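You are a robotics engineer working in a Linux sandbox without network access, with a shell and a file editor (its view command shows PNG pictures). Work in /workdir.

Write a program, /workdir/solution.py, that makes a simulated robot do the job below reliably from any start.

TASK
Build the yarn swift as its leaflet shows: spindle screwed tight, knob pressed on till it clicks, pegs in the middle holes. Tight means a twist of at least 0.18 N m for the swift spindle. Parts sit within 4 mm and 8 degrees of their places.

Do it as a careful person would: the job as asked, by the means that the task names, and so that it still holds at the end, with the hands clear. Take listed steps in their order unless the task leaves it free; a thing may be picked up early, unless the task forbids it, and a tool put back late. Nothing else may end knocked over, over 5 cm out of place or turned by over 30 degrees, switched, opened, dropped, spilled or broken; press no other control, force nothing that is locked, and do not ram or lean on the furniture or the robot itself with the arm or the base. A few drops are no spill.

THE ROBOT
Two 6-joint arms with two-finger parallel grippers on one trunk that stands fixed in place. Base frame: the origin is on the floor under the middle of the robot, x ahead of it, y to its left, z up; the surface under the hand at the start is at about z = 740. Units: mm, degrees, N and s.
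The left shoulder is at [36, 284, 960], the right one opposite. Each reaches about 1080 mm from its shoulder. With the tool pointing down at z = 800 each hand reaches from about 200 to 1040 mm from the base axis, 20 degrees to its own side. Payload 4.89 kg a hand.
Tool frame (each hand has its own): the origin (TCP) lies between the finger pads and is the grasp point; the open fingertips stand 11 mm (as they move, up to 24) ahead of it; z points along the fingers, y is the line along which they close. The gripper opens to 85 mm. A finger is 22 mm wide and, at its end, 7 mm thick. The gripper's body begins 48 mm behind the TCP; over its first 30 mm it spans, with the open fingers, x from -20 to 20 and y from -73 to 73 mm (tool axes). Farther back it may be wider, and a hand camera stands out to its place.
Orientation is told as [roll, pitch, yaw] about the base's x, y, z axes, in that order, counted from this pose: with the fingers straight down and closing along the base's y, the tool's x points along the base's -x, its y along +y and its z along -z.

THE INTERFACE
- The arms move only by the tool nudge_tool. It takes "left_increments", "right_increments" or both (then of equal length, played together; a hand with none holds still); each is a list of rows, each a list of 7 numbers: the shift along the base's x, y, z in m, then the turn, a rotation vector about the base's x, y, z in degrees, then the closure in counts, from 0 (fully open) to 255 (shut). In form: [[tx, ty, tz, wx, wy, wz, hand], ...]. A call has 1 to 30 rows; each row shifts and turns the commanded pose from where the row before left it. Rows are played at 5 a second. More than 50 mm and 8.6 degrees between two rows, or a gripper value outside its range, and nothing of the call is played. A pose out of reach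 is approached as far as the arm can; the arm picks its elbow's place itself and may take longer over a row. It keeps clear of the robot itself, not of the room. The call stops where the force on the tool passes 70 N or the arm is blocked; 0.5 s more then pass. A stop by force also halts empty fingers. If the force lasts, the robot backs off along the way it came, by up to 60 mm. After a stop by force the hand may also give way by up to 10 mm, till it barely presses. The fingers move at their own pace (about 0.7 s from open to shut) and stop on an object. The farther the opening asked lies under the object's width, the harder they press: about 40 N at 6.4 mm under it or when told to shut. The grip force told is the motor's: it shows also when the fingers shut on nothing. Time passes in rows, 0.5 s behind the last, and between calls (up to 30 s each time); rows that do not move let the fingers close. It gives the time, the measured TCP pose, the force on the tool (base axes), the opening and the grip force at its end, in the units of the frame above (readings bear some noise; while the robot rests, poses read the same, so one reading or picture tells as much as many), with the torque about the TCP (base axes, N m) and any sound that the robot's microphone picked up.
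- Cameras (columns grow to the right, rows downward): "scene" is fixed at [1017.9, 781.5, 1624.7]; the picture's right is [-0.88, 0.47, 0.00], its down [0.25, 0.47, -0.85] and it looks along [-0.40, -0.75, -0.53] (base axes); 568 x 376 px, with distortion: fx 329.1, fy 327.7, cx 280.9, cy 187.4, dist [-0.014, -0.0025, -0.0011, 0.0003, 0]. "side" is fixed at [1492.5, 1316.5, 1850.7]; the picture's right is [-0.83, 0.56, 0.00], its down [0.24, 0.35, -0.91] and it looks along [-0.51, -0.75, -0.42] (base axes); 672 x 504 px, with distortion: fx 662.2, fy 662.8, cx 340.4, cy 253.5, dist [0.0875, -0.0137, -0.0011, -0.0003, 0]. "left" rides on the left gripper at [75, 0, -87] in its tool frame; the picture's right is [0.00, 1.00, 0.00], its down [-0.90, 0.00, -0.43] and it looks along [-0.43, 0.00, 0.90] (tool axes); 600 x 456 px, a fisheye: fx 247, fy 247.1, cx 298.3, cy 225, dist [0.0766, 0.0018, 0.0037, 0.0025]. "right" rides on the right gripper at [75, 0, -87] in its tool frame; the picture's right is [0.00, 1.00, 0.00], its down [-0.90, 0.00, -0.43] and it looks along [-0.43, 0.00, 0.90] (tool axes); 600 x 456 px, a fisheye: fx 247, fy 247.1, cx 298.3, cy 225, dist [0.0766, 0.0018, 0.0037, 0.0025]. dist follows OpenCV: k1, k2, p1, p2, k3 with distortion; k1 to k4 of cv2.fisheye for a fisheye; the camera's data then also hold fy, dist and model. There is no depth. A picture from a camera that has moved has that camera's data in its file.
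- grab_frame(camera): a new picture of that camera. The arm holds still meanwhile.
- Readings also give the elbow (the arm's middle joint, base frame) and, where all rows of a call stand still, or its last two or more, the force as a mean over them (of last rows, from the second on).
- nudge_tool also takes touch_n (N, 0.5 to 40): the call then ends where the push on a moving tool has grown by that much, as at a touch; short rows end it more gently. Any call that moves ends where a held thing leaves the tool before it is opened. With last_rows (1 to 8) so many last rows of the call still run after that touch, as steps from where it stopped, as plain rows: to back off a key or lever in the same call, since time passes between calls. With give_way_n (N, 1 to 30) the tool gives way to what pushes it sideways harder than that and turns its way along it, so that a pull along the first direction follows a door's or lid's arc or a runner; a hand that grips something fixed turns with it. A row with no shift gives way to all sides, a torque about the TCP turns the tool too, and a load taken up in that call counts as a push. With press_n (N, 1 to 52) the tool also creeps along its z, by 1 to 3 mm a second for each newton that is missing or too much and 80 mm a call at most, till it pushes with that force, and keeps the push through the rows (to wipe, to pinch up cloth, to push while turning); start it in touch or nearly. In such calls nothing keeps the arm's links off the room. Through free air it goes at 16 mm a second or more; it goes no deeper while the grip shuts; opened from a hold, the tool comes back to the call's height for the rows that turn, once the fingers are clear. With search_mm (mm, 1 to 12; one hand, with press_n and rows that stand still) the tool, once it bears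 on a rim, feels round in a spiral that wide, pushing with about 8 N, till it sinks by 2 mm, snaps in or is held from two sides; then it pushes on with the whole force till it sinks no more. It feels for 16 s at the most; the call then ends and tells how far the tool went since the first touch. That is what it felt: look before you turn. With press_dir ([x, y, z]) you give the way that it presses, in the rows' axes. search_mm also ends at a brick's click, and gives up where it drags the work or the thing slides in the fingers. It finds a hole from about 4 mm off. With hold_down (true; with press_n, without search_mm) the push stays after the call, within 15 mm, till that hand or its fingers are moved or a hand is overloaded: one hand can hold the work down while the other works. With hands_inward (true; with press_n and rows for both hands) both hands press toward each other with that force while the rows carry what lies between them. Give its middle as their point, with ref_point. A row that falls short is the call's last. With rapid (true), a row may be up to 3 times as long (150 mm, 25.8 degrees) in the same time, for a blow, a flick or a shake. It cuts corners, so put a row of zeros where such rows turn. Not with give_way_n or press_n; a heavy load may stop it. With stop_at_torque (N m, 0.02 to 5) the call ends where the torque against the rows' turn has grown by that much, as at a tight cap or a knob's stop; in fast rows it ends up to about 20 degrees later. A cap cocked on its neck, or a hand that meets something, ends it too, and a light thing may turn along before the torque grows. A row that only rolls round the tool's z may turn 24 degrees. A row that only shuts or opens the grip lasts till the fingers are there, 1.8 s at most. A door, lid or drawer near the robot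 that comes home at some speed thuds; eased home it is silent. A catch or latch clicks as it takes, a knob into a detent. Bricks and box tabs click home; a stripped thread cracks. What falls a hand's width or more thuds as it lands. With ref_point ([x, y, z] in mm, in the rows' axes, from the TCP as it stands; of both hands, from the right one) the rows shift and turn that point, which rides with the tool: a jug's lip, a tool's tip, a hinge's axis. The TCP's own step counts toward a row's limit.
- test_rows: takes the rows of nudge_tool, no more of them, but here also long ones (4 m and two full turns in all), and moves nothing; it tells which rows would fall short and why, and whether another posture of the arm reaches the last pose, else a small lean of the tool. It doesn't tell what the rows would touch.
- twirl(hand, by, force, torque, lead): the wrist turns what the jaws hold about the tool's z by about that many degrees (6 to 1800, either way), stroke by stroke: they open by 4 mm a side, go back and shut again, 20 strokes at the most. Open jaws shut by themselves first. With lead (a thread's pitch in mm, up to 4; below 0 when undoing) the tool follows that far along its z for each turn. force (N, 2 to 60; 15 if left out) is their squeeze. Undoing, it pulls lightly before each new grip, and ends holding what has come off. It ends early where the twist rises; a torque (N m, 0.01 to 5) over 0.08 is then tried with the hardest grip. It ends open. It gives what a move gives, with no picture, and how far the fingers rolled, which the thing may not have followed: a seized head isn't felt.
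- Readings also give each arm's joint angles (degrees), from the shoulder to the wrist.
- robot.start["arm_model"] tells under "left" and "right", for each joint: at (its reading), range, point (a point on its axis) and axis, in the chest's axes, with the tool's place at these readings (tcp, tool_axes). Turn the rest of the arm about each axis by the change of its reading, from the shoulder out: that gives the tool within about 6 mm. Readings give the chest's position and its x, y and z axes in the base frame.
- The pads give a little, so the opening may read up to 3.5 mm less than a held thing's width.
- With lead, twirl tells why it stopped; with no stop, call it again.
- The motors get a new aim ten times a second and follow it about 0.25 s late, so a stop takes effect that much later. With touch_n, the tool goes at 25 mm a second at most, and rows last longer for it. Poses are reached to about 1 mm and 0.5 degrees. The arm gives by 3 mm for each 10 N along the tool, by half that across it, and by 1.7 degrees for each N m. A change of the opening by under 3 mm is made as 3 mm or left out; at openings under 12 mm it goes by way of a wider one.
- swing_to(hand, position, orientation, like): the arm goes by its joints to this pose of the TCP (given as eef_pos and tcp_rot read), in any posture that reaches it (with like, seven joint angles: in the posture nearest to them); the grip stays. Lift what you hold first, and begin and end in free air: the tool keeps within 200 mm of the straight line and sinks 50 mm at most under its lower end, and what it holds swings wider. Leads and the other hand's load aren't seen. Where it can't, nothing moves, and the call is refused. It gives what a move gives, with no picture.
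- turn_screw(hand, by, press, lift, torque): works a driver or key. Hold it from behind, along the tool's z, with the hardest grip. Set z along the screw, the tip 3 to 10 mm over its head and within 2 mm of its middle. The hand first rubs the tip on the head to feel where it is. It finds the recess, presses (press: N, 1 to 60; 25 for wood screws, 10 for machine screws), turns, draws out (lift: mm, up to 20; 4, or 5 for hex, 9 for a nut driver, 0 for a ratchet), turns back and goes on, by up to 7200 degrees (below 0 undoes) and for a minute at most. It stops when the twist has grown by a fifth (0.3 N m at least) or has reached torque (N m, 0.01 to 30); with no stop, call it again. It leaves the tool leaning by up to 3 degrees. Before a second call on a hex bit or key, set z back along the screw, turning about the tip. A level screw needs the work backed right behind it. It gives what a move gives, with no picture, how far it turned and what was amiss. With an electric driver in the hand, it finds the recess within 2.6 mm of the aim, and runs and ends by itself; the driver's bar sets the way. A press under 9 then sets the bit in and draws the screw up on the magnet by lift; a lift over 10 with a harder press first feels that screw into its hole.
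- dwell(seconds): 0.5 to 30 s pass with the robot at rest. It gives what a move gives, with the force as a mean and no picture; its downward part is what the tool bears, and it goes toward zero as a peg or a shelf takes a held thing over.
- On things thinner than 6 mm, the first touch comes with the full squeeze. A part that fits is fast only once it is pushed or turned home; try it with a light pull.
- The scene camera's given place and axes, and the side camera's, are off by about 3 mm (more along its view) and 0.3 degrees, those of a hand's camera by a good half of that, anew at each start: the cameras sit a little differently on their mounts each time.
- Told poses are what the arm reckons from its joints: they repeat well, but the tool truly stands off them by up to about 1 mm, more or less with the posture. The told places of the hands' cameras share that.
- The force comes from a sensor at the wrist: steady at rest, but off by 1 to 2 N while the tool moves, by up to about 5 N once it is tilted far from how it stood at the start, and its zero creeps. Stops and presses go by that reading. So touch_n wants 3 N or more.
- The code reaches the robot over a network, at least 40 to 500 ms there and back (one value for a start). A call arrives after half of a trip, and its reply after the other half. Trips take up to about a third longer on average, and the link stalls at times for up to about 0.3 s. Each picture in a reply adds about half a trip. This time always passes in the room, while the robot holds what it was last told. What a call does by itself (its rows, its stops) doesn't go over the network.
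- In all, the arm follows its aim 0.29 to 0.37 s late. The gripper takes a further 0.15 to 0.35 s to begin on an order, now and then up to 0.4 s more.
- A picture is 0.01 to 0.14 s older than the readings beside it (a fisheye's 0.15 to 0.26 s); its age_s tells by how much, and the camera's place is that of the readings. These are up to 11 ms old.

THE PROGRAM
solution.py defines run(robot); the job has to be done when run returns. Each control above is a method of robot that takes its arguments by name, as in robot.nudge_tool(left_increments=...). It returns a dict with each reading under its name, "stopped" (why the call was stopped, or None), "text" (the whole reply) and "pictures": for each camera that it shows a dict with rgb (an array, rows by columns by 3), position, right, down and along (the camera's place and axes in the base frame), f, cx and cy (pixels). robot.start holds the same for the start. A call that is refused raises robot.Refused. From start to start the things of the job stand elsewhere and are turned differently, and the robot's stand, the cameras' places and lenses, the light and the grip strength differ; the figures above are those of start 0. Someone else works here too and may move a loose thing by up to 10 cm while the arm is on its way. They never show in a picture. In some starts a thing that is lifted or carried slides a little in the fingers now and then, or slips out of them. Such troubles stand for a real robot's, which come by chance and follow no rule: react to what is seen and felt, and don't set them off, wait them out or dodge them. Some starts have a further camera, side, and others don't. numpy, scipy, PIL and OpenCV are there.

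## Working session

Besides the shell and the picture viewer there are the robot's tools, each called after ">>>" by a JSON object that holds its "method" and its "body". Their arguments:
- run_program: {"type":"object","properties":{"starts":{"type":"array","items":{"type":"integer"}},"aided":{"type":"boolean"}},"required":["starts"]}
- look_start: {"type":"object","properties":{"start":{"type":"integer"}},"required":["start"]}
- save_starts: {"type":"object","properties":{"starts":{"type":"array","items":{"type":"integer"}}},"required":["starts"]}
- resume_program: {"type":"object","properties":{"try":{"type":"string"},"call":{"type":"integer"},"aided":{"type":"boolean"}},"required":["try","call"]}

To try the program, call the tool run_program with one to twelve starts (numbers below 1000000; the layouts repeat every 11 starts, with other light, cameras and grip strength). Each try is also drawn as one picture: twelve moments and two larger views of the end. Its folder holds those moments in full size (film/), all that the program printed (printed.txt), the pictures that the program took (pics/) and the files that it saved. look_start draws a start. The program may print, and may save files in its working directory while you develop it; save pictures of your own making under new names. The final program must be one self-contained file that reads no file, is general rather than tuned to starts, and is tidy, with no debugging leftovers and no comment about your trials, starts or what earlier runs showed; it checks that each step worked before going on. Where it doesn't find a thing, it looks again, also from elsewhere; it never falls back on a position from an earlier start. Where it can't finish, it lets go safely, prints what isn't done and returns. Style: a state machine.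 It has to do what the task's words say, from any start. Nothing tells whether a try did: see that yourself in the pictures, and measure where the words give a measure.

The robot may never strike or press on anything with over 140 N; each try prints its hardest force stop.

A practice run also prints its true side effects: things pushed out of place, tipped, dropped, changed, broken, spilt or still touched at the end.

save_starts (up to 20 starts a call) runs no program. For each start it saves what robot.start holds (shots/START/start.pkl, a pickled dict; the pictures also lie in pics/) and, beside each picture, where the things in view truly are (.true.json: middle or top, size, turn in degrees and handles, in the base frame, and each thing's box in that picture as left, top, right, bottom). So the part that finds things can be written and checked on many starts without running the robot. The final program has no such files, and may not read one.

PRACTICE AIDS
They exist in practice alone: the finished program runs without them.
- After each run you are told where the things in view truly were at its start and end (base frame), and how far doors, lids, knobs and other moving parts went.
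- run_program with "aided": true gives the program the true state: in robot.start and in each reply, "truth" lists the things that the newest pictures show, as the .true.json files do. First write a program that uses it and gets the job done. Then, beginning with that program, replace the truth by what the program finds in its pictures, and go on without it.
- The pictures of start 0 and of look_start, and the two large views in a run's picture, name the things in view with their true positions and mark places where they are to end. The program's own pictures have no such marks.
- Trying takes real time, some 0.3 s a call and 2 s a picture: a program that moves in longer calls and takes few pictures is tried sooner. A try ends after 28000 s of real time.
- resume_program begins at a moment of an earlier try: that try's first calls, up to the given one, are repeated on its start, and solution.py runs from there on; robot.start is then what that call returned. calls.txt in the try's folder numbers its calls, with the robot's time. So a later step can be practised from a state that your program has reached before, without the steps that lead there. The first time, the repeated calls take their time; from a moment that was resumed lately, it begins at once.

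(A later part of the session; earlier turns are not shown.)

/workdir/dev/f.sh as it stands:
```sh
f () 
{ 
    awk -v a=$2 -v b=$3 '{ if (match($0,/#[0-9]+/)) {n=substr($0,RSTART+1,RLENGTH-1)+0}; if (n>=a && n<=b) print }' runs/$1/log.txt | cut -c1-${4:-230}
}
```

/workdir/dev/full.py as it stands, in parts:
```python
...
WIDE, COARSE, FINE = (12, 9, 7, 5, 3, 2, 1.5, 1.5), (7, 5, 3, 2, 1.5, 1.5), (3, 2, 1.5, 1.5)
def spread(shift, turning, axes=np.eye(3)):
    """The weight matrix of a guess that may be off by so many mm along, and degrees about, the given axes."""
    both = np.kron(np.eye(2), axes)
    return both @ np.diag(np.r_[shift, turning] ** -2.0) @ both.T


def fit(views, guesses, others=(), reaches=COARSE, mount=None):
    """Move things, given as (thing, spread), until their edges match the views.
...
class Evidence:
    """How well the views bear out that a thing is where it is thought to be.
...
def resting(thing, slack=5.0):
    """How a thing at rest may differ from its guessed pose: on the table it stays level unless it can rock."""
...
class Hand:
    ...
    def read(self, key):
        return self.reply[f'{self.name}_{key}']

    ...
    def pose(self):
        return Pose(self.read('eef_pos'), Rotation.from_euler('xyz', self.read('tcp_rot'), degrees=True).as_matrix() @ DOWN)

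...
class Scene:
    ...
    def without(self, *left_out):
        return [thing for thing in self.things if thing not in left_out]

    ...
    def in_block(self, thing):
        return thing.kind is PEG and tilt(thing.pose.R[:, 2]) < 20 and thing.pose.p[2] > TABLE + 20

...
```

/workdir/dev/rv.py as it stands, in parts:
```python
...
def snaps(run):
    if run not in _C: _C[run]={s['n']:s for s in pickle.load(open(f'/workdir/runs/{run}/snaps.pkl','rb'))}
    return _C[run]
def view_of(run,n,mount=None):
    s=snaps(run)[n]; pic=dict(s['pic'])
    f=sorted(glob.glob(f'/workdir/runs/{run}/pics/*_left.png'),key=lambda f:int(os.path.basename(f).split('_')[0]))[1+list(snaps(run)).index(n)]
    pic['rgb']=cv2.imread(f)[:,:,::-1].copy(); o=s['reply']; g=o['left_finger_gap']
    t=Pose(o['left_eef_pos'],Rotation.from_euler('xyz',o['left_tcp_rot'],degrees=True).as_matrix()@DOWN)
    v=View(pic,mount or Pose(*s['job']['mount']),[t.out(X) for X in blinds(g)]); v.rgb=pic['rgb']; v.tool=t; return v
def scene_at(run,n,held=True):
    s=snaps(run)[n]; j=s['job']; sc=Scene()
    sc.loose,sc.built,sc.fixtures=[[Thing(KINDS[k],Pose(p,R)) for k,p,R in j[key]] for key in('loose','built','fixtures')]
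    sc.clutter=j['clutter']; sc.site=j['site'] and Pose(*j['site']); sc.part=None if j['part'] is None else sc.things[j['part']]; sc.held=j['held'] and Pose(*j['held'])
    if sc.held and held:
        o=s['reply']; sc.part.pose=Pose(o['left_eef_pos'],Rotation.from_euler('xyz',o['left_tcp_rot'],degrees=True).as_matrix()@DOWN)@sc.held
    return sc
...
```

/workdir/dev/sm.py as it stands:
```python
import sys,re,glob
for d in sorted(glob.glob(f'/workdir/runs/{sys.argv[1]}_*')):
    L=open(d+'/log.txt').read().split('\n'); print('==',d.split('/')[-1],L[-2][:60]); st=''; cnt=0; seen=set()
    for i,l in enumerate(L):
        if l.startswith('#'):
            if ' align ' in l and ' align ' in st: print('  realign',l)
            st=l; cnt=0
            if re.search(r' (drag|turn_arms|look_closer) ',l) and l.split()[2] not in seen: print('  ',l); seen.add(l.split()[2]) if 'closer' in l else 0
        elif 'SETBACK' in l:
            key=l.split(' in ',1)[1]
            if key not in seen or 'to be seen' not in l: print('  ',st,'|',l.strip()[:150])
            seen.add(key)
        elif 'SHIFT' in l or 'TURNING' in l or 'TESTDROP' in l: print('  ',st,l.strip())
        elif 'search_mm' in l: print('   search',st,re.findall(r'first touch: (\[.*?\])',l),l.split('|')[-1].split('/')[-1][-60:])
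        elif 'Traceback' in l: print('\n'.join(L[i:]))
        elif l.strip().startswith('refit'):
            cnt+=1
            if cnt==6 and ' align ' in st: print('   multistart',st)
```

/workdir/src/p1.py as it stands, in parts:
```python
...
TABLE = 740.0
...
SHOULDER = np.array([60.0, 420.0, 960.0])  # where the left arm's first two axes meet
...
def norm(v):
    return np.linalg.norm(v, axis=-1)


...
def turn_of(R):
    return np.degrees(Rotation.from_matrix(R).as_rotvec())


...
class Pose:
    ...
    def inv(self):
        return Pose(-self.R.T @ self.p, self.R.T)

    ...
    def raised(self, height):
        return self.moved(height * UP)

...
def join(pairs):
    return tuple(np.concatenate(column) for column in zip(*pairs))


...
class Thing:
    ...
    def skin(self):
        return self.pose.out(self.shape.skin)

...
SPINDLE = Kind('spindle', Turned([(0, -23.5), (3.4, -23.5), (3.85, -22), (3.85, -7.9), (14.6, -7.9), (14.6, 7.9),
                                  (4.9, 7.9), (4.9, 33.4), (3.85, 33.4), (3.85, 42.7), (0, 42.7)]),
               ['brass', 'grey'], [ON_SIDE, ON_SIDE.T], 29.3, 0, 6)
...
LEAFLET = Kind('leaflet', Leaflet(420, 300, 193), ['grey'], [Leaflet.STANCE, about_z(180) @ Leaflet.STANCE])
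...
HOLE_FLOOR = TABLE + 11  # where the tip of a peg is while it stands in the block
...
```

```bash
cd /workdir; python3 dev/sm.py 025 | grep -v "^   *File\|^    " | cut -c1-220
```

```text
== 025_start114 END 1011.0 581
   #21 t=27.8 calibrate  | SETBACK #31 in calibrate: the views of the lower foot do not agree
   multistart #74 t=134.3 align lower foot
   #88 t=146.2 lower lower foot | SETBACK #91 in lower: the lower foot does not go into its place
   #105 t=162.1 lower lower foot | SETBACK #110 in lower: the lower foot does not go into its place
   multistart #172 t=266.1 align upper foot
   search #174 t=267.0 lower upper foot ['[0.6, -0.2, -8.4]'] ain, or is held from two sides; the commanded pose is now th
   search #174 t=267.0 lower upper foot ['[2.1, -1.1, -3.2]']  the left tool went since the first touch: [2.1, -1.1, -3.2]
   #188 t=305.1 plan spindle SHIFT [410.7 -88.2 755.5] -> [416.  -72.  754.4] width 29 spare 16 lean 25 roll 118
   multistart #201 t=335.7 align spindle
   multistart #229 t=380.3 align spindle
   #229 t=380.3 align spindle | SETBACK #231 in align: the swift is not seen where it stood
   multistart #232 t=388.0 align spindle
   #244 t=402.9 pick spindle | SETBACK #249 in pick: the washer is no longer where it was
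   #287 t=485.1 align spindle | SETBACK #289 in align: the swift is not seen where it stood
   #304 t=509.3 pick spindle | SETBACK #309 in pick: the washer is no longer where it was
   multistart #347 t=589.2 align spindle
   #347 t=589.2 align spindle | SETBACK #349 in align: the swift is not seen where it stood
   #363 t=612.5 pick spindle | SETBACK #368 in pick: the washer is no longer where it was
   multistart #404 t=694.9 align spindle
   #404 t=694.9 align spindle | SETBACK #406 in align: the swift is not seen where it stood
   #422 t=719.9 pick spindle | SETBACK #427 in pick: the washer is no longer where it was
   #463 t=797.3 align spindle | SETBACK #465 in align: the swift is not seen where it stood
   #480 t=821.2 pick spindle | SETBACK #485 in pick: the washer is no longer where it was
   multistart #521 t=899.9 align spindle
   #521 t=899.9 align spindle | SETBACK #523 in align: the swift is not seen where it stood
   multistart #524 t=907.7 align spindle
   #539 t=925.2 pick spindle | SETBACK #544 in pick: the washer is no longer where it was
   #578 t=998.7 carry spindle TESTDROP #580 spindle row 23/30 at [634.7  16.4 817.1]
   #578 t=998.7 carry spindle | SETBACK #580 in carry: the hand did not get there: TEST DROP
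== 025_start115 END 1531.0 795
   #49 t=93.6 carry lower foot TESTDROP #51 lower foot row 4/7 at [662.2 -19.  762.1]
   #49 t=93.6 carry lower foot | SETBACK #51 in carry: the hand did not get there: TEST DROP
   multistart #52 t=101.4 align lower foot
  realign #55 t=104.6 align lower foot
   multistart #82 t=152.2 align lower foot
   #111 t=192.3 carry upper foot | SETBACK #112 in carry: the hand did not get there: stopped in row 15 (left hand): the held thing left the tool; the commanded pose is now the measured
   #280 t=537.5 carry lower arm TESTDROP #282 lower arm row 14/30 at [732.1  -6.  793.8]
   #280 t=537.5 carry lower arm | SETBACK #282 in carry: the hand did not get there: TEST DROP
   #341 t=647.0 carry upper arm TESTDROP #343 upper arm row 12/30 at [816.   -6.7 768.6]
   #341 t=647.0 carry upper arm | SETBACK #343 in carry: the hand did not get there: TEST DROP
   multistart #380 t=727.8 align upper arm
   search #474 t=881.7 lower peg ['[-1.3, -0.7, -1.1]'] the left tool went since the first touch: [-1.3, -0.7, -1.1]
   search #474 t=881.7 lower peg ['[2.3, 7.2, -6.1]'] ain, or is held from two sides; the commanded pose is now th
   #480 t=923.0 release peg | SETBACK #484 in release: the peg is not seen in its place
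   search #523 t=1001.3 lower peg ['[-0.6, 2.5, -1.6]']  the left tool went since the first touch: [-0.6, 2.5, -1.6]
   search #523 t=1001.3 lower peg ['[2.6, -2.4, -5.3]'] ain, or is held from two sides; the commanded pose is now th
   #561 t=1086.2 examine peg | SETBACK #565 in examine: the peg is not seen where it lay
   #583 t=1120.0 examine peg | SETBACK #583 in examine: there is no place to look from
   #601 t=1154.3 examine peg | SETBACK #601 in examine: there is no place to look from
   #619 t=1188.2 examine peg | SETBACK #619 in examine: there is no place to look from
   #637 t=1225.0 examine peg | SETBACK #637 in examine: there is no place to look from
   #655 t=1260.3 examine peg | SETBACK #655 in examine: there is no place to look from
   #673 t=1294.3 examine peg | SETBACK #673 in examine: there is no place to look from
   #691 t=1330.0 examine peg | SETBACK #691 in examine: there is no place to look from
   #712 t=1378.1 plan roller SHIFT [358.  -10.2 782.2] -> [356.  -12.  762.5] width 30 spare 16 lean 0 roll 10
   #712 t=1378.1 pick roller | SETBACK #721 in pick: the hand did not get hold of the roller
   #740 t=1419.4 examine peg | SETBACK #740 in examine: there is no place to look from
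   #758 t=1453.8 examine peg | SETBACK #758 in examine: there is no place to look from
   #776 t=1486.7 examine peg | SETBACK #776 in examine: there is no place to look from
   #794 t=1519.8 examine peg | SETBACK #794 in examine: there is no place to look from
== 025_start116 END 1291.3 716
   #34 t=69.8 plan roller SHIFT [ 575.1 -159.7  762.5] -> [ 536.  -240.   762.5] width 30 spare 16 lean 0 roll -7
   multistart #48 t=93.7 align roller
   multistart #76 t=133.8 align lower foot
   #131 t=221.7 carry spindle TESTDROP #133 spindle row 13/30 at [ 462.9 -200.   813.7]
   #131 t=221.7 carry spindle | SETBACK #133 in carry: the hand did not get there: TEST DROP
   #155 t=275.4 plan spindle SHIFT [ 437.1 -123.1  755.6] -> [ 416.  -120.   754.4] width 10 spare 16 lean 42 roll -37
   multistart #198 t=352.9 align spindle
   search #200 t=354.0 lower spindle ['[2.4, 4.0, -9.6]'] ain, or is held from two sides; the commanded pose is now th
   #304 t=578.7 carry lower arm TESTDROP #306 lower arm row 15/30 at [812.5 -59.9 784.4]
   #304 t=578.7 carry lower arm | SETBACK #306 in carry: the hand did not get there: TEST DROP
   #353 t=669.2 drag upper arm
   #384 t=735.9 plan upper arm SHIFT [1039.2  -20.1  748.2] -> [812. -48. 748.] width 28 spare 16 lean 42 roll 121
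   #422 t=793.5 carry upper arm TESTDROP #424 upper arm row 14/24 at [ 736.7 -108.4  838.1]
   #422 t=793.5 carry upper arm | SETBACK #424 in carry: the hand did not get there: TEST DROP
   multistart #458 t=867.8 align upper arm
  realign #461 t=870.9 align upper arm
   #568 t=1036.9 release peg | SETBACK #572 in release: the peg is not seen in its place
   multistart #688 t=1239.6 align roller
   search #690 t=1240.6 lower roller ['[0.0, 0.7, -14.0]'] ain, or is held from two sides; the commanded pose is now th
   search #690 t=1240.6 lower roller ['[-1.8, 2.9, -5.8]'] ain, or is held from two sides; the commanded pose is now th
   multistart #699 t=1265.2 align roller
   #699 t=1265.2 align roller | SETBACK #703 in align: the hand did not get there: out of reach
   multistart #705 t=1278.5 align roller
  realign #708 t=1282.1 align roller
   multistart #708 t=1282.1 align roller
   #716 t=1291.3 examine roller | SETBACK #716 in examine: there is no clear way for the hand
   #716 t=1291.3 survey roller | SETBACK #716 in survey: there is no clear way for the hand
   #716 t=1291.3 survey roller | SETBACK #716 in survey: there is no clear way for the hand
   #716 t=1291.3 survey roller | SETBACK #716 in survey: there is no clear way for the hand
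   #716 t=1291.3 survey roller | SETBACK #716 in survey: there is no clear way for the hand
   #716 t=1291.3 survey roller | SETBACK #716 in survey: there is no clear way for the hand
   #716 t=1291.3 survey roller | SETBACK #716 in survey: there is no clear way for the hand
   #716 t=1291.3 survey roller | SETBACK #716 in survey: there is no clear way for the hand
   #716 t=1291.3 survey roller | SETBACK #716 in survey: there is no clear way for the hand
   #716 t=1291.3 survey roller | SETBACK #716 in survey: there is no clear way for the hand
   #716 t=1291.3 survey roller | SETBACK #716 in survey: there is no clear way for the hand
   #716 t=1291.3 survey roller | SETBACK #716 in survey: there is no clear way for the hand
   #716 t=1291.3 survey roller | SETBACK #716 in survey: there is no clear way for the hand
   #716 t=1291.3 leave roller | SETBACK #716 in leave: there is no clear way for the hand
   #716 t=1291.3 leave roller | SETBACK #716 in leave: there is no clear way for the hand
   #716 t=1291.3 leave roller | SETBACK #716 in leave: there is no clear way for the hand
== 025_start117 
   #34 t=70.8 plan roller SHIFT [682.  -47.8 762.6] -> [ 548.  -120.   762.5] width 30 spare 16 lean 0 roll -3
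   #60 t=116.6 plan roller SHIFT [609.2 -87.  762.5] -> [ 548.  -192.   762.5] width 30 spare 16 lean 0 roll 2
   multistart #99 t=183.6 align lower foot
   multistart #125 t=225.2 align upper foot
   #139 t=252.4 plan spindle SHIFT [ 660.  -227.9  753.8] -> [ 680.  -180.   754.4] width 29 spare 16 lean 25 roll -2
   #302 t=596.1 drag upper arm
   #378 t=754.6 carry knob TESTDROP #380 knob row 9/26 at [527.9  -9.2 839.3]
   #378 t=754.6 carry knob | SETBACK #380 in carry: the hand did not get there: TEST DROP
   #448 t=873.2 carry peg TESTDROP #450 peg row 11/22 at [526.9 -72.7 835.7]
   #448 t=873.2 carry peg | SETBACK #450 in carry: the hand did not get there: TEST DROP
   search #485 t=941.7 lower peg ['[0.3, 0.0, -3.1]']  the left tool went since the first touch: [0.3, 0.0, -3.1]
   #492 t=968.6 release peg | SETBACK #497 in release: the swift is not seen where it stood
   #516 t=1003.2 look_closer peg
   #535 t=1066.3 carry peg TESTDROP #537 peg row 12/23 at [551.8 -69.7 823.5]
   #535 t=1066.3 carry peg | SETBACK #537 in carry: the hand did not get there: TEST DROP
   multistart #573 t=1138.1 align peg
   search #575 t=1139.2 lower peg ['[0.9, 0.4, -2.6]']  the left tool went since the first touch: [0.9, 0.4, -2.6]
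   search #575 t=1139.2 lower peg ['[-0.2, 0.2, -2.1]']  the left tool went since the first touch: [-0.2, 0.2, -2.1]
   multistart #587 t=1187.6 align peg
   search #589 t=1188.7 lower peg ['[0.7, -0.4, -2.6]']  the left tool went since the first touch: [0.7, -0.4, -2.6]
   search #589 t=1188.7 lower peg ['[-0.3, 0.3, -1.8]']  the left tool went since the first touch: [-0.3, 0.3, -1.8]
   multistart #599 t=1235.0 align peg
   search #601 t=1236.2 lower peg ['[0.3, -5.6, -6.1]'] ain, or is held from two sides; the commanded pose is now th
   #681 t=1369.0 carry roller TESTDROP #683 roller row 6/30 at [ 606.4 -125.6  807.2]
   #681 t=1369.0 carry roller | SETBACK #683 in carry: the hand did not get there: TEST DROP
   #705 t=1411.3 plan roller SHIFT [ 636.3 -185.4  754.7] -> [ 620.  -252.   754.5] width 45 spare 16 lean 0 roll 62
   #742 t=1472.9 carry roller TESTDROP #744 roller row 24/28 at [ 687.9 -131.7  907.1]
   #742 t=1472.9 carry roller | SETBACK #744 in carry: the hand did not get there: TEST DROP
   #766 t=1521.6 plan roller SHIFT [ 661.3 -162.   753.4] -> [488.   12.  754.5] width 30 spare 16 lean 25 roll -92
   multistart #778 t=1549.8 align roller
   #790 t=1565.9 pick roller | SETBACK #799 in pick: the hand met something on its way to the roller
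   #831 t=1656.6 choose roller | SETBACK #831 in choose: the peg is not to be seen
   multistart #988 t=2015.3 align roller
   #1025 t=2086.0 inspect roller | SETBACK #1035 in inspect: a peg is not seen in its place
   #1056 t=2149.1 plan roller SHIFT [659.5  45.4 822.7] -> [500.   24.  762.5] width 30 spare 16 lean 0 roll 6
   #1087 t=2194.5 plan peg SHIFT [578.3 -20.7 747.8] -> [428.  12. 749.] width 18 spare 8 lean 25 roll -80
   multistart #1100 t=2221.7 align peg
   #1100 t=2221.7 align peg | SETBACK #1102 in align: the peg is not seen in the jaws
   multistart #1104 t=2233.5 align peg
  realign #1107 t=2237.0 align peg
   #1122 t=2257.9 plan peg SHIFT [578.7 -20.7 748. ] -> [416.  24. 749.] width 18 spare 16 lean 25 roll 98
   #1133 t=2278.6 carry peg | SETBACK #1134 in carry: the hand did not get there: stopped in row 7 (left hand): the held thing left the tool; the commanded pose is now the measured
   #1156 t=2327.8 plan peg SHIFT [582.2  22.8 748.4] -> [440.  36. 749.] width 12 spare 16 lean 0 roll -72
   #1228 t=2454.2 inspect roller TURNING -28.3 width 29.6 at [ 726.6 -119.9  855.5]
   #1238 t=2473.2 turn_arms roller
   #1249 t=2505.0 inspect roller | SETBACK #1259 in inspect: a peg is not seen in its place
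Traceback (most recent call last):
ValueError: Non-positive determinant (left-handed or null coordinate frame) in rotation matrix 0: [[ 1.3e+39 -1.1e+39 -3.4e+36]
 [-1.1e+39  8.9e+38  2.9e+36]
 [-3.4e+36  2.9e+36  6.5e+38]].


== 025_start118 END 2604.4 1132
   search #72 t=131.9 lower upper foot ['[-0.9, -1.7, -9.0]'] ain, or is held from two sides; the commanded pose is now th
   #87 t=158.8 plan spindle SHIFT [ 368.1 -141.7  754.4] -> [ 356.  -144.   754.4] width 29 spare 16 lean 0 roll -61
   multistart #129 t=237.9 align spindle
   #208 t=416.1 carry washer TESTDROP #210 washer row 9/30 at [619.2 -45.8 788.5]
   #208 t=416.1 carry washer | SETBACK #210 in carry: the hand did not get there: TEST DROP
   #232 t=462.6 pick washer | SETBACK #236 in pick: the roller is no longer where it was
   #258 t=511.2 plan roller SHIFT [652.4  84.9 762.5] -> [560.  132.  762.5] width 30 spare 16 lean 0 roll 48
   #339 t=644.3 drag upper arm
   #383 t=729.4 carry upper arm | SETBACK #384 in carry: the hand did not get there: stopped in row 5 (left hand): the held thing left the tool; the commanded pose is now the measured 
   #421 t=801.0 carry upper arm | SETBACK #422 in carry: the hand did not get there: stopped in row 5 (left hand): the held thing left the tool; the commanded pose is now the measured 
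   #455 t=868.0 carry upper arm | SETBACK #456 in carry: the hand did not get there: stopped in row 5 (left hand): the held thing left the tool; the commanded pose is now the measured 
   #489 t=930.6 carry upper arm TESTDROP #491 upper arm row 17/30 at [809.8  68.  807.5]
   #489 t=930.6 carry upper arm | SETBACK #491 in carry: the hand did not get there: TEST DROP
   multistart #524 t=1003.3 align upper arm
   #583 t=1097.1 carry peg TESTDROP #585 peg row 22/30 at [703.1  90.3 836.1]
   #583 t=1097.1 carry peg | SETBACK #585 in carry: the hand did not get there: TEST DROP
   #604 t=1132.9 look_closer peg
   #683 t=1311.9 carry peg TESTDROP #685 peg row 6/30 at [513.7 -65.  810.5]
   #683 t=1311.9 carry peg | SETBACK #685 in carry: the hand did not get there: TEST DROP
   #725 t=1437.1 plan peg SHIFT [511.7 -63.2 746. ] -> [524.  -84.  748.7] width 12 spare 16 lean 0 roll 72
   search #763 t=1501.9 lower peg ['[-3.3, -1.1, -4.9]'] ng left the tool; the commanded pose is now the measured one
   #763 t=1501.9 lower peg | SETBACK #767 in lower: the peg has slipped out
   #792 t=1566.6 choose peg | SETBACK #792 in choose: the peg is not to be seen
   #825 t=1668.2 plan peg | SETBACK #825 in plan: there is no way to take the peg
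== 025_start119 END 1252.6 629
   #88 t=157.1 plan spindle SHIFT [ 563.5 -163.   754.6] -> [ 560.  -168.   754.4] width 29 spare 16 lean 0 roll -66
   #123 t=213.6 carry spindle TESTDROP #125 spindle row 24/30 at [621.5 -40.6 814.9]
   #123 t=213.6 carry spindle | SETBACK #125 in carry: the hand did not get there: TEST DROP
   #147 t=265.8 plan spindle SHIFT [ 619.7 -181.3  754.3] -> [ 608.  -192.   754.4] width 29 spare 16 lean 0 roll 13
   #157 t=281.8 carry spindle | SETBACK #158 in carry: the hand did not get there: stopped in row 6 (left hand): the held thing left the tool; the commanded pose is now the measured 
   #180 t=327.2 plan spindle SHIFT [ 623.4 -182.3  754. ] -> [ 620.  -192.   754.4] width 29 spare 16 lean 0 roll -158
   multistart #221 t=405.8 align spindle
   search #223 t=407.0 lower spindle ['[1.4, -0.1, -9.5]'] ain, or is held from two sides; the commanded pose is now th
   search #309 t=602.9 lower washer ['[-0.7, 0.6, -24.9]'] ain, or is held from two sides; the commanded pose is now th
   search #340 t=660.4 lower lower arm ['[-1.0, 2.5, -18.8]'] ain, or is held from two sides; the commanded pose is now th
   #352 t=685.6 drag upper arm
   multistart #398 t=784.1 align upper arm
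   #460 t=883.7 carry peg TESTDROP #462 peg row 14/25 at [553.8 -61.4 836. ]
   #460 t=883.7 carry peg | SETBACK #462 in carry: the hand did not get there: TEST DROP
   #484 t=931.9 plan peg | SETBACK #484 in plan: there is no way to take the peg
   #505 t=976.2 plan peg | SETBACK #505 in plan: there is no way to take the peg
   #526 t=1021.7 plan peg TURNING 45.0 width 28.00000000000325 at [674.  -24.3 811.3]
   #526 t=1021.7 turn_arms peg
   #544 t=1059.0 plan peg | SETBACK #544 in plan: there is no way to take the peg
   #565 t=1111.4 plan peg | SETBACK #565 in plan: there is no way to take the peg
   #586 t=1164.1 plan peg | SETBACK #586 in plan: there is no way to take the peg
   #604 t=1197.9 examine peg | SETBACK #607 in examine: the peg is not seen where it lay
   #625 t=1236.3 examine peg | SETBACK #628 in examine: the peg is not seen where it lay
```

```bash
cd /workdir && . dev/f.sh; f 025_start114 0 150 200 | grep -v "detect:" | head -90
```

```text
#0 t=0.0 park 
#3 t=5.1 survey 
#21 t=27.8 calibrate 
   SETBACK #31 in calibrate: the views of the lower foot do not agree
#31 t=61.4 recover 
#31 t=61.4 survey 
#49 t=81.6 calibrate 
      mount [1.87, 2.5, 1.64] [-0.21, 0.21, -0.02]
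#59 t=111.9 choose 
#59 t=111.9 examine lower foot
      refit lower foot [670.9  15.9 750.2] d [-0.7 -0.5 -2.7] w [-0.  0.  0.] shown 1.0 col 0.92 bare 0.00 edges 0.64 votes 106  err [-0.1 -1.1  0.2] yaw 0.1 ttilt 0
      refit lower foot [670.9  15.9 750.2] d [ 0. -0.  0.] w [-0.  0.  0.] shown 1.0 col 0.92 bare 0.00 edges 0.64 votes 110  err [-0.1 -1.1  0.2] yaw 0.1 ttilt 0
#62 t=118.0 plan lower foot
      FIT [670.9  15.9 750.2] -> [671.5  16.4 750. ] width 32 spare 16 lean 0 roll -42
#62 t=118.0 pick lower foot
      refit lower foot [671.5  15.9 750.5] d [ 0.6 -0.   0.2] w [-0. -0.  0.] shown 0.9 col 0.93 bare 0.00 edges 0.71 votes 100  err [ 0.5 -1.1  0.5] yaw 0.1 ttilt 0
      refit lower foot [671.5  15.9 750.5] d [0. 0. 0.] w [-0. -0. -0.] shown 0.9 col 0.93 bare 0.00 edges 0.71 votes 102  err [ 0.5 -1.1  0.5] yaw 0.1 ttilt 0
      #69 128.6 {'touch_n': 6} p [687.2 -21.  766.7] F [0.5, 0.0, -0.1] M [0.0, 0.06, 0.0] gap 48.5 | 
      refit lower foot [671.5  15.9 750.5] d [0. 0. 0.] w [0. 0. 0.] shown 0.8 col 0.88 bare 0.00 edges 0.31 votes 24 BAD err [-0.5 -1.1  0.5] yaw 0.1 ttilt 0
      gap 31.9 held [40.   0.2 16.4]
#73 t=132.3 carry lower foot
#74 t=134.3 align lower foot
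      refit lower foot [671.9  16.5 761.9] d [-0.1  0.1  0.1] w [-0.2 -0.1  0.4] shown 0.8 col 0.88 bare 0.00 edges 0.51 votes 44  err [-0.1 -1.5  0.9] yaw 0.5 ttilt 0
      refit lower foot [672.2  17.4 765.7] d [0.2 0.9 4. ] w [-0.5 -0.1  0.3] shown 0.7 col 0.88 bare 0.00 edges 0.98 votes 102  err [ 0.2 -0.6  4.7] yaw 0.4 ttilt 0
      refit lower foot [672.2  17.4 765.8] d [ 0.7 -0.2  0.4] w [-5.  -2.1  0.3] shown 0.7 col 0.88 bare 0.00 edges 0.98 votes 102  err [ 0.2 -0.6  4.8] yaw 0.4 ttilt 0
      refit lower foot [672.2  17.4 765.7] d [-0.4  2.4  7.3] w [4.1 1.9 0.2] shown 0.7 col 0.88 bare 0.00 edges 0.98 votes 102  err [ 0.2 -0.6  4.7] yaw 0.4 ttilt 0
      refit lower foot [671.   18.6 769.9] d [-0.  -0.2 -0.6] w [-7.8 -3.7  0.9] shown 0.8 col 0.87 bare 0.00 edges 0.66 votes 59  err [-1.   0.6  8.9] yaw 1.0 ttilt 0
      refit lower foot [672.1  15.6 760.9] d [-1.6  3.1  7.1] w [6.9 2.9 1. ] shown 0.8 col 0.89 bare 0.00 edges 0.60 votes 58  err [ 0.1 -2.4 -0.1] yaw 1.1 ttilt 0
      refit lower foot [672.2  17.4 765.7] d [0.2 0.9 7.9] w [-0.5 -0.1  0.3] shown 0.7 col 0.88 bare 0.00 edges 0.98 votes 102  err [ 0.2 -0.6  4.7] yaw 0.4 ttilt 0
      refit lower foot [672.2  17.4 765.7] d [ 0.7 -0.2  4.4] w [-5.  -2.1  0.3] shown 0.7 col 0.88 bare 0.00 edges 0.98 votes 102  err [ 0.2 -0.6  4.7] yaw 0.4 ttilt 0
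      refit lower foot [672.2  17.4 765.7] d [-0.4  2.4 11.3] w [4.1 1.9 0.2] shown 0.7 col 0.88 bare 0.00 edges 0.98 votes 102  err [ 0.2 -0.6  4.7] yaw 0.4 ttilt 0
      refit lower foot [672.2  17.4 765.8] d [ 1.2 -1.4 -0.6] w [-11.4  -4.8   0.3] shown 0.7 col 0.88 bare 0.00 edges 0.98 votes 102  err [ 0.2 -0.6  4.8] yaw 0.4 ttilt 0
      refit lower foot [673.7  12.5 749.8] d [0. 0. 0.] w [0. 0. 0.] shown 0.8 col 0.90 bare 0.00 edges 0.13 votes -16 BAD err [  1.7  -5.5 -11.2] yaw 0.1 ttilt 0
      refit lower foot [670.6  17.4 757.4] d [-1.4  1.   3.6] w [ 6.8  3.1 -1.1] shown 0.8 col 0.89 bare 0.00 edges 0.45 votes -3  err [-1.4 -0.6 -3.6] yaw -1.0 ttilt 0
      refit lower foot [670.6  17.5 757.6] d [-0.9 -0.1  0.3] w [ 2.4  1.2 -1.1] shown 0.8 col 0.89 bare 0.00 edges 0.45 votes -5  err [-1.4 -0.5 -3.4] yaw -1.1 ttilt 0
      refit lower foot [672.6  15.  750.4] d [0. 0. 0.] w [0. 0. 0.] shown 0.8 col 0.90 bare 0.00 edges 0.14 votes -14 BAD err [  0.6  -3.  -10.6] yaw 0.1 ttilt 0
      refit lower foot [672.2  17.4 765.8] d [ 1.2 -1.4  3.3] w [-11.4  -4.9   0.3] shown 0.7 col 0.88 bare 0.00 edges 0.98 votes 102  err [ 0.2 -0.6  4.8] yaw 0.4 ttilt 0
      refit lower foot [673.7  12.5 745.8] d [0. 0. 0.] w [0. 0. 0.] shown 0.8 col 0.90 bare 0.00 edges 0.13 votes -16 BAD err [  1.7  -5.5 -15.2] yaw 0.1 ttilt 0
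#76 t=135.2 lower lower foot
      #78 137.9 {'touch_n': 5} p [687.4 -21.5 766.9] F [0.2, 0.0, -0.3] M [-0.03, 0.0, 0.0] gap 31.9 | stopped in row 2 (left hand): the force on the tool changed by as much as was asked; the commande
      high [ 0.4  0.1 11.4]
#79 t=138.9 align lower foot
      refit lower foot [672.2  16.5 761.5] d [0.2 0.1 0. ] w [-0.1 -0.   0. ] shown 0.7 col 0.88 bare 0.00 edges 0.98 votes 102  err [ 0.2 -0.5  4.5] yaw 0.4 ttilt 0
#81 t=139.8 lower lower foot
      #85 144.3 {'touch_n': 5} p [686.4 -21.2 766.7] F [-0.7, 0.9, -1.0] M [-0.16, -0.17, -0.01] gap 31.9 | stopped in row 2 (left hand): the force on the tool changed by as much as was asked; the com
      high [-0.2  0.4 11.8]
#86 t=145.2 align lower foot
      refit lower foot [671.6  16.7 761.8] d [ 0.2  0.  -0.1] w [-0.   0.   0.1] shown 0.7 col 0.89 bare 0.00 edges 0.98 votes 101  err [ 0.6 -0.3  4.8] yaw -0.1 ttilt 0
#88 t=146.2 lower lower foot
      #91 149.6 {'touch_n': 5} p [686.8 -21.6 767.2] F [0.0, 0.6, -0.9] M [-0.1, -0.03, 0.01] gap 31.9 | stopped in row 2 (left hand): the force on the tool changed by as much as was asked; the comman
   SETBACK #91 in lower: the lower foot does not go into its place
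#91 t=149.6 recover lower foot
#91 t=149.6 carry lower foot
#92 t=151.2 align lower foot
      refit lower foot [671.   15.4 762.5] d [-0.1  0.1 -0.1] w [-0.  0.  0.] shown 0.7 col 0.88 bare 0.00 edges 0.98 votes 101  err [ 1.  -0.6  4.5] yaw 0.4 ttilt 1
#94 t=152.2 lower lower foot
      #97 155.7 {'touch_n': 5} p [686.4 -22.8 766.5] F [0.1, -0.1, 0.0] M [-0.13, 0.0, 0.01] gap 31.9 | stopped in row 2 (left hand): the force on the tool changed by as much as was asked; the command
      high [-0.1 -0.3 11.8]
#98 t=156.7 align lower foot
      refit lower foot [671.2  15.2 762.2] d [-0.3 -0.4 -0. ] w [-0.  0.  0.] shown 0.7 col 0.88 bare 0.00 edges 0.96 votes 100  err [ 0.2 -0.8  4.2] yaw -0.1 ttilt 0
#100 t=157.7 lower lower foot
      #102 160.2 {'touch_n': 5} p [686.4 -21.7 766.8] F [0.3, 1.3, 0.2] M [-0.24, 0.03, 0.01] gap 31.9 | stopped in row 2 (left hand): the force on the tool changed by as much as was asked; the comman
      high [-0.2  0.3 12.3]
#103 t=161.1 align lower foot
      refit lower foot [671.7  16.6 762.7] d [ 0.2  0.4 -0.1] w [-0.  0.  0.] shown 0.7 col 0.89 bare 0.00 edges 0.94 votes 97  err [ 0.7 -0.4  4.7] yaw -0.1 ttilt 0
#105 t=162.1 lower lower foot
      #110 167.6 {'touch_n': 5} p [686.5 -22.  766.5] F [0.1, 0.5, -1.0] M [-0.06, 0.04, -0.01] gap 31.9 | stopped in row 2 (left hand): the force on the tool changed by as much as was asked; the comm
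   SETBACK #110 in lower: the lower foot does not go into its place
#110 t=167.6 recover lower foot
      #111 168.8 {'touch_n': 5} p [686.5 -22.  766.5] F [-0.9, 1.1, 0.9] M [-0.21, -0.03, -0.04] gap 31.9 | stopped in row 2 (left hand): the force on the tool changed by as much as was asked; the com
#113 t=171.7 survey lower foot
#132 t=195.5 calibrate lower foot
      mount [1.87, 2.5, 1.64] [-0.21, 0.21, -0.02]
#132 t=195.5 choose lower foot
#132 t=195.5 examine lower foot
      refit lower foot [671.8  16.7 751.1] d [ 0.   1.7 -3.8] w [ 0.  -0.  -0.2] shown 1.0 col 0.86 bare 0.00 edges 0.67 votes 106  err [ 0.8 -0.3  1.1] yaw 0.0 ttilt 0
      refit lower foot [671.7  16.7 751.1] d [-0.  0. -0.] w [ 0. -0.  0.] shown 1.0 col 0.86 bare 0.00 edges 0.67 votes 108  err [ 0.7 -0.3  1.1] yaw 0.0 ttilt 0
#135 t=214.9 plan lower foot
      FIT [671.7  16.7 751.1] -> [671.7  15.  750. ] width 32 spare 16 lean 1 roll 134
#135 t=214.9 pick lower foot
      refit lower foot [671.3  16.6 751. ] d [-0.5 -0.1 -0.1] w [-0. -0. -0.] shown 0.9 col 0.75 bare 0.00 edges 0.88 votes 120  err [ 0.3 -0.4  1. ] yaw 0.0 ttilt 0
      refit lower foot [671.3  16.6 751. ] d [ 0. -0.  0.] w [-0. -0.  0.] shown 0.9 col 0.75 bare 0.00 edges 0.88 votes 124  err [ 0.3 -0.4  1. ] yaw 0.0 ttilt 0
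      #143 226.7 {'touch_n': 6} p [655.5  53.2 767.5] F [0.0, 0.3, -0.2] M [-0.03, 0.0, 0.0] gap 48.5 | 
      refit lower foot [671.4  16.6 750.9] d [ 0.2  0.  -0. ] w [-0.  -0.  -0.4] shown 0.8 col 0.57 bare 0.00 edges 0.63 votes 54  err [-0.6 -0.4  0.9] yaw -0.4 ttilt 0
      gap 31.9 held [40.  -0.2 16.7]
#147 t=230.8 carry lower foot
#148 t=232.8 align lower foot
      refit lower foot [671.3  14.9 761.9] d [ 0.3 -0.2  0. ] w [-0.1 -0.   0.2] shown 0.8 col 0.57 bare 0.01 edges 0.63 votes 58  err [ 0.3 -0.1  0.9] yaw 0.4 ttilt 0
#150 t=233.8 lower lower foot
```

```bash
cd /workdir && export OMP_NUM_THREADS=1 && cat > /tmp/t6.py <<'EOF'
exec(open('/workdir/dev/rv.py').read())
import copy
for d in sorted(glob.glob('runs/02[345]_*')):
    run=d.split('/')[-1]; S=snaps(run)
    ns=[n for n in S if S[n]['state']=='calibrate'][:3]
    used=Pose(*S[[n for n in S if S[n]['state']=='examine'][0]]['job']['mount'])
    out=[]
    for zs,ms in ((0.3,(2,2,2)),(0.02,(2.5,2.5,5))):
        sc=scene_at(run,ns[0]); vs=[view_of(run,n,Pose()) for n in ns]
        bar=min([t for t in sc.loose if not t.kind.round],key=lambda t:norm(t.pose.p-SHOULDER))
        near=[t for t in sc.things if t.kind is not LEAFLET and norm(t.pose.p-bar.pose.p)<200]
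        af=np.mean([t.skin[:,2].min()-(HOLE_FLOOR if sc.in_block(t) else TABLE) for t in near])
        g=[]
        for t in near:
            w=resting(t)
            if zs<.1:
                t.pose=t.pose.raised((HOLE_FLOOR if sc.in_block(t) else TABLE)-t.skin[:,2].min())
                if t.kind is not SPINDLE: w=spread((5,5,zs),(.01,.01,.01 if t.kind.round else 5))
            g.append((t,w))
        fit(vs,g,sc.without(*near),WIDE if zs<.1 else COARSE,mount=spread(ms,(0.3,)*3))
        m=vs[0].told.inv()@vs[0].camera
        out.append(f"{m.p} {turn_of(m.R).round(2).tolist()} votes {sum(Evidence(vs,t,sc.things).votes for t in near)}")
    print(run,f'afloat {af:.1f}',' | '.join(out))
EOF
python3 /tmp/t6.py
```

```text
023_start100 afloat -0.7 [-0.1 -1.6 -3.1] [-0.07, -0.01, -0.07] votes 2560 | [-0.1 -1.2 -4. ] [-0.07, -0.02, -0.07] votes 2563
023_start101 afloat 1.0 [ 0.1 -0.3  0.4] [0.15, 0.13, 0.05] votes 1807 | [ 0.1 -0.5  1.6] [0.22, 0.13, 0.04] votes 1794
023_start102 afloat -0.1 [-0.3  1.5 -0.9] [-0.0, -0.09, 0.0] votes 1306 | [-0.2  1.5 -1.1] [-0.01, -0.1, -0.0] votes 1300
023_start103 afloat -0.5 [ 0.4 -0.8 -2.8] [-0.03, 0.09, 0.04] votes 1074 | [ 0.5 -0.6 -3.4] [-0.04, 0.09, 0.04] votes 1077
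023_start104 afloat 0.2 [1.4 0.6 0.3] [-0.07, -0.06, -0.11] votes 1467 | [1.4 0.5 0.4] [-0.08, -0.05, -0.09] votes 1465
023_start105 afloat -1.1 [ 0.3 -0.9 -2.5] [-0.05, 0.05, 0.04] votes 1559 | [ 0.3 -0.4 -3.6] [-0.05, 0.05, 0.04] votes 1579
023_start106 afloat -1.2 [ 0.6  2.3 -1.1] [0.05, 0.23, -0.12] votes 3671 | [ 0.6  3.  -2.6] [0.07, 0.22, -0.13] votes 3699
023_start107 afloat -0.1 [-0.1 -1.3 -0.6] [-0.12, -0.08, -0.05] votes 2523 | [-0.2 -1.2 -0.8] [-0.12, -0.08, -0.05] votes 2538
024_start108 afloat -0.8 [ 1.4 -0.6 -2.4] [0.1, -0.06, -0.13] votes 2468 | [ 1.4 -0.3 -3. ] [0.11, -0.07, -0.12] votes 2484
024_start109 afloat -0.4 [ 1.  -0.2 -1.8] [-0.11, -0.04, -0.04] votes 1351 | [ 1.  -0.  -2.2] [-0.12, -0.05, -0.04] votes 1353
024_start110 afloat 0.0 [-0.5  0.1 -0.7] [0.01, -0.01, 0.03] votes 1859 | [-0.6  0.1 -0.6] [0.01, -0.0, 0.03] votes 1823
024_start111 afloat -0.8 [-1.1  0.3 -2.2] [0.01, 0.08, 0.05] votes 2450 | [-1.2  0.7 -3. ] [0.03, 0.08, 0.04] votes 2459
024_start112 afloat 0.4 [2.3 0.3 0.6] [-0.01, -0.04, -0.07] votes 2029 | [2.3 0.1 0.9] [-0.01, -0.05, -0.06] votes 2028
024_start113 afloat 0.9 [ 0.3 -1.2  0.2] [-0.04, -0.05, 0.0] votes 1293 | [ 0.2 -1.4  1. ] [-0.01, -0.03, 0.02] votes 1305
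025_start114 afloat 1.6 [-0.9  1.7  1.6] [-0.03, -0.02, -0.03] votes 204 | [1.8 1.5 4.1] [-0.19, 0.2, -0.01] votes 1085
025_start115 afloat 1.4 [1.4 1.9 1.7] [-0.07, -0.03, -0.11] votes 1543 | [1.4 1.2 2.9] [-0.09, -0.03, -0.09] votes 1538
025_start116 afloat -0.9 [ 0.3 -0.8 -1.9] [-0.05, 0.03, 0.02] votes 1603 | [ 0.2 -0.3 -2.9] [-0.05, 0.04, 0.02] votes 1627
025_start117 afloat 0.5 [ 0.6  0.8 -0. ] [0.13, 0.06, 0.04] votes 3492 | [0.5 0.4 0.5] [0.12, 0.08, 0.06] votes 3481
025_start118 afloat -0.9 [-0.   0.1 -0.1] [-0.1, 0.06, 0.04] votes 2408 | [ 0.   0.5 -1.1] [-0.13, 0.06, 0.04] votes 2462
025_start119 afloat -0.1 [0.1 2.3 0.1] [-0.19, 0.11, 0.03] votes 2477 | [ 0.2  2.4 -0.1] [-0.2, 0.11, 0.02] votes 2482
```

```bash
cd /workdir && . dev/f.sh; f 025_start115 455 484 210 | grep -v "detect:"; echo; f 025_start115 505 530 210 | grep -v "detect:"
```

```text
#458 t=852.5 plan peg
      FIT [478.2  17.6 766. ] -> [ 684.3 -109.7  800. ] width 12 spare 16 lean 0 roll -14
#458 t=852.5 pick peg
      refit peg [478.9  17.2 766.1] d [ 0.7 -0.4  0.1] w [-0.  0.  0.] shown 0.7 col 0.83 bare 0.00 edges 0.82 votes 77  err [-0.1  0.1  0.6] ttilt 0
      refit peg [478.9  17.2 766.1] d [ 0. -0.  0.] w [-0.  0.  0.] shown 0.7 col 0.83 bare 0.00 edges 0.82 votes 77  err [-0.1  0.   0.6] ttilt 0
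      #465 864.8 {'touch_n': 6} p [479.3  16.2 823.8] F [-0.5, 0.7, 0.1] M [-0.1, -0.07, -0.01] gap 28.1 | 
      refit peg [479.3  16.7 766.1] d [ 0.4 -0.4 -0. ] w [0. 0. 0.] shown 0.7 col 0.49 bare 0.00 edges 0.54 votes 13  err [ 0.3 -0.4 -0.4] ttilt 0
      gap 12.0 held [-0.7 -0.4 58.1]
#470 t=870.1 carry peg
#472 t=880.5 align peg
      refit peg [ 684.3 -109.6  826.7] d [ 0.4 -0.   0. ] w [0.1 0.1 0. ] shown 1.0 col 0.68 bare 0.00 edges 0.74 votes 33  err [ 1.4 -0.7  0.2] ttilt 0
      swift lower foot [655.  -25.  750.2] yaw -27.3 d [-1.5  0.1  0.1] w [-0. -0. -0.] edges 0.77  err [-1.   1.   0.2] yaw -0.3 ttilt 0
      swift lower arm [655.1 -24.2 792.2] yaw 107.8 d [-1.2 -0.  -0.1] w [ 0.1 -0.1 -0.3] edges 0.43  err [-0.9  1.8  0.2] yaw -0.2 ttilt 0
      refit lower arm [655.3 -24.7 792.3] d [ 0.1 -0.5  0. ] w [-0.1 -0.1  0. ] shown 0.6 col 0.68 bare 0.02 edges 0.41 votes 63  err [-0.7  1.3  0.3] yaw -0.1 ttilt 0
#474 t=881.7 lower peg
      #476 885.6 {'touch_n': 5} p [ 682.9 -109.8  867.4] F [-0.5, 0.9, 1.5] M [-0.1, -0.06, 0.0] gap 12.0 | stopped in row 6 (left hand): the force on the tool changed by as much as was asked; the commanded pos
      #477 887.1 {'touch_n': 6} p [ 682.4 -110.   867.3] F [-0.2, 1.3, 1.6] M [-0.14, -0.03, 0.0] gap 12.0 | stopped in row 3 (left hand): the force on the tool changed by as much as was asked; the commanded po
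      #478 904.6 {'press_n': 10, 'search_mm': 3.5} p [ 681.4 -110.4  865.6] F [0.2, 0.0, 7.1] M [-0.1, -0.11, -0.02] gap 12.0 | the left tool went since the first touch: [-1.3, -0.7, -1.1]
      #479 906.4 {'touch_n': 6} p [ 680.9 -110.8  864.5] F [0.0, 0.4, 4.1] M [-0.12, -0.05, -0.01] gap 12.0 | heard: pop / stopped in row 4 (left hand): the force on the tool changed by as much as was asked; th
      #480 923.0 {'press_n': 10, 'search_mm': 3.5} p [ 683.4 -103.7  858.3] F [-0.8, 0.4, 3.0] M [-0.15, -0.06, 0.0] gap 12.0 | the left tool went since the first touch: [2.3, 7.2, -6.1] / stopped in row 3 (lef
      high [3.3 2.8 0.4]
#480 t=923.0 release peg
      swift lower foot [654.6 -24.9 750.2] yaw -27.4 d [-0.4  0.1 -0. ] w [ 0.   0.  -0.1] edges 0.77  err [-0.4  1.1  0.2] yaw -0.4 ttilt 0
      swift lower arm [654.8 -24.6 792.4] yaw 111.8 d [-0.5  0.1  0.1] w [-0.8 -0.2  3.9] edges 0.64  err [-0.2  1.4  0.4] yaw -0.2 ttilt 0
      refit peg [ 688.2 -108.2  800. ] d [0. 0. 0.] w [0. 0. 0.] shown 0.7 col 0.63 bare 0.13 edges 0.03 votes -55 BAD err [ 25.3 -33.3  15.5] ttilt 94
   SETBACK #484 in release: the peg is not seen in its place
#484 t=928.8 recover peg
#484 t=928.8 survey peg
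      swift lower foot [654.3 -25.7 751. ] yaw -27.5 d [-0.2 -0.8  0.8] w [-0.   0.  -0.1] edges 0.83  err [-0.7  0.3  1. ] yaw -0.5 ttilt 0
      swift lower arm [654.4 -25.3 793.8] yaw 111.8 d [-0.4 -0.7  1.4] w [-0.2  0.8 -0.1] edges 0.81  err [-0.6  0.7  1.8] yaw -0.2 ttilt 0
      refit peg [ 687.8 -108.9  800. ] d [0. 0. 0.] w [0. 0. 0.] shown 4.0 col 0.48 bare 0.25 edges 0.24 votes -210 BAD err [ 24.6 -34.   15.5] ttilt 94
      refit peg [ 687.8 -108.9  800. ] d [0. 0. 0.] w [0. 0. 0.] shown 4.0 col 0.49 bare 0.24 edges 0.23 votes -216 BAD err [ 24.8 -34.1  15.5] ttilt 94
      refit peg [621.1  58.3 800. ] d [0. 0. 0.] w [0. 0. 0.] shown 2.7 col 0.58 bare 0.17 edges 0.21 votes -139 BAD err [ 48.9 117.2   0.5] ttilt 0
      refit peg [621.1  58.3 800. ] d [0. 0. 0.] w [0. 0. 0.] shown 2.8 col 0.59 bare 0.18 edges 0.20 votes -147 BAD err [ 49.1 117.1   0.5] ttilt 0
      refit peg [737.7   7.5 800. ] d [0. 0. 0.] w [0. 0. 0.] shown 3.7 col 0.54 bare 0.15 edges 0.13 votes -270 BAD err [74.6 82.5 15.5] ttilt 94
      refit peg [737.7   7.5 800. ] d [0. 0. 0.] w [0. 0. 0.] shown 3.7 col 0.54 bare 0.16 edges 0.19 votes -244 BAD err [74.8 82.4 15.5] ttilt 94

#506 t=970.5 plan peg
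      FIT [463.3  59.9 766. ] -> [ 687.8 -108.9  800. ] width 12 spare 16 lean 0 roll -18
#506 t=970.5 pick peg
      refit peg [463.7  59.4 766.1] d [ 0.5 -0.5  0.1] w [0. 0. 0.] shown 0.7 col 0.83 bare 0.00 edges 0.73 votes 65  err [-0.2  0.3  0.6] ttilt 0
      refit peg [463.7  59.4 766.1] d [ 0. -0. -0.] w [0. 0. 0.] shown 0.7 col 0.83 bare 0.00 edges 0.73 votes 65  err [-0.2  0.3  0.6] ttilt 0
      #515 985.5 {'touch_n': 6} p [463.8  59.2 824.4] F [0.4, 0.7, -0.7] M [-0.11, 0.05, 0.0] gap 28.1 | 
      refit peg [463.9  58.8 766.1] d [ 0.2 -0.6 -0. ] w [0. 0. 0.] shown 0.7 col 0.51 bare 0.00 edges 0.51 votes 13  err [ 1.  -0.3 -0.4] ttilt 0
      gap 12.0 held [-0.3 -0.2 58.3]
#519 t=989.7 carry peg
#521 t=1000.1 align peg
      refit peg [ 688.4 -110.   826.7] d [ 0.2 -0.4  0. ] w [0.  0.1 0. ] shown 1.0 col 0.65 bare 0.00 edges 0.64 votes 30  err [ 1.5 -0.2  0.2] ttilt 0
      swift lower foot [654.6 -25.1 750.2] yaw -27.3 d [ 0.3  0.7 -0.8] w [-0.  -0.   0.2] edges 0.74  err [-0.4  0.9  0.2] yaw -0.3 ttilt 0
      swift lower arm [654.6 -24.8 792.3] yaw 111.8 d [ 0.2  0.6 -1.5] w [ 1.1 -0.5  0. ] edges 0.37  err [-0.4  1.2  0.3] yaw -0.2 ttilt 0
      refit lower arm [654.7 -24.8 792.3] d [ 0.1 -0.1  0. ] w [-0.1 -0.1  0.1] shown 0.5 col 0.69 bare 0.01 edges 0.43 votes 37  err [-0.3  1.2  0.3] yaw -0.2 ttilt 0
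#523 t=1001.3 lower peg
      #527 1007.6 {'touch_n': 5} p [ 687.9 -107.2  866.5] F [-0.4, 0.7, 1.1] M [-0.1, -0.02, -0.02] gap 12.0 | stopped in row 6 (left hand): the force on the tool changed by as much as was asked; the commanded 
      #528 1009.2 {'touch_n': 6} p [ 687.9 -107.2  865.4] F [-0.9, 0.7, 2.5] M [-0.08, -0.05, -0.01] gap 12.0 | stopped in row 4 (left hand): the force on the tool changed by as much as was asked; the commanded
      #529 1026.7 {'press_n': 10, 'search_mm': 3.5} p [ 687.1 -104.9  862.9] F [0.4, -1.8, 7.0] M [-0.11, -0.07, -0.02] gap 12.0 | the left tool went since the first touch: [-0.6, 2.5, -1.6]
      #530 1028.3 {'touch_n': 6} p [ 687.4 -103.9  864. ] F [0.2, -0.8, 4.0] M [-0.16, -0.07, -0.01] gap 12.0 | stopped in row 3 (left hand): the force on the tool changed by as much as was asked; the commanded
```

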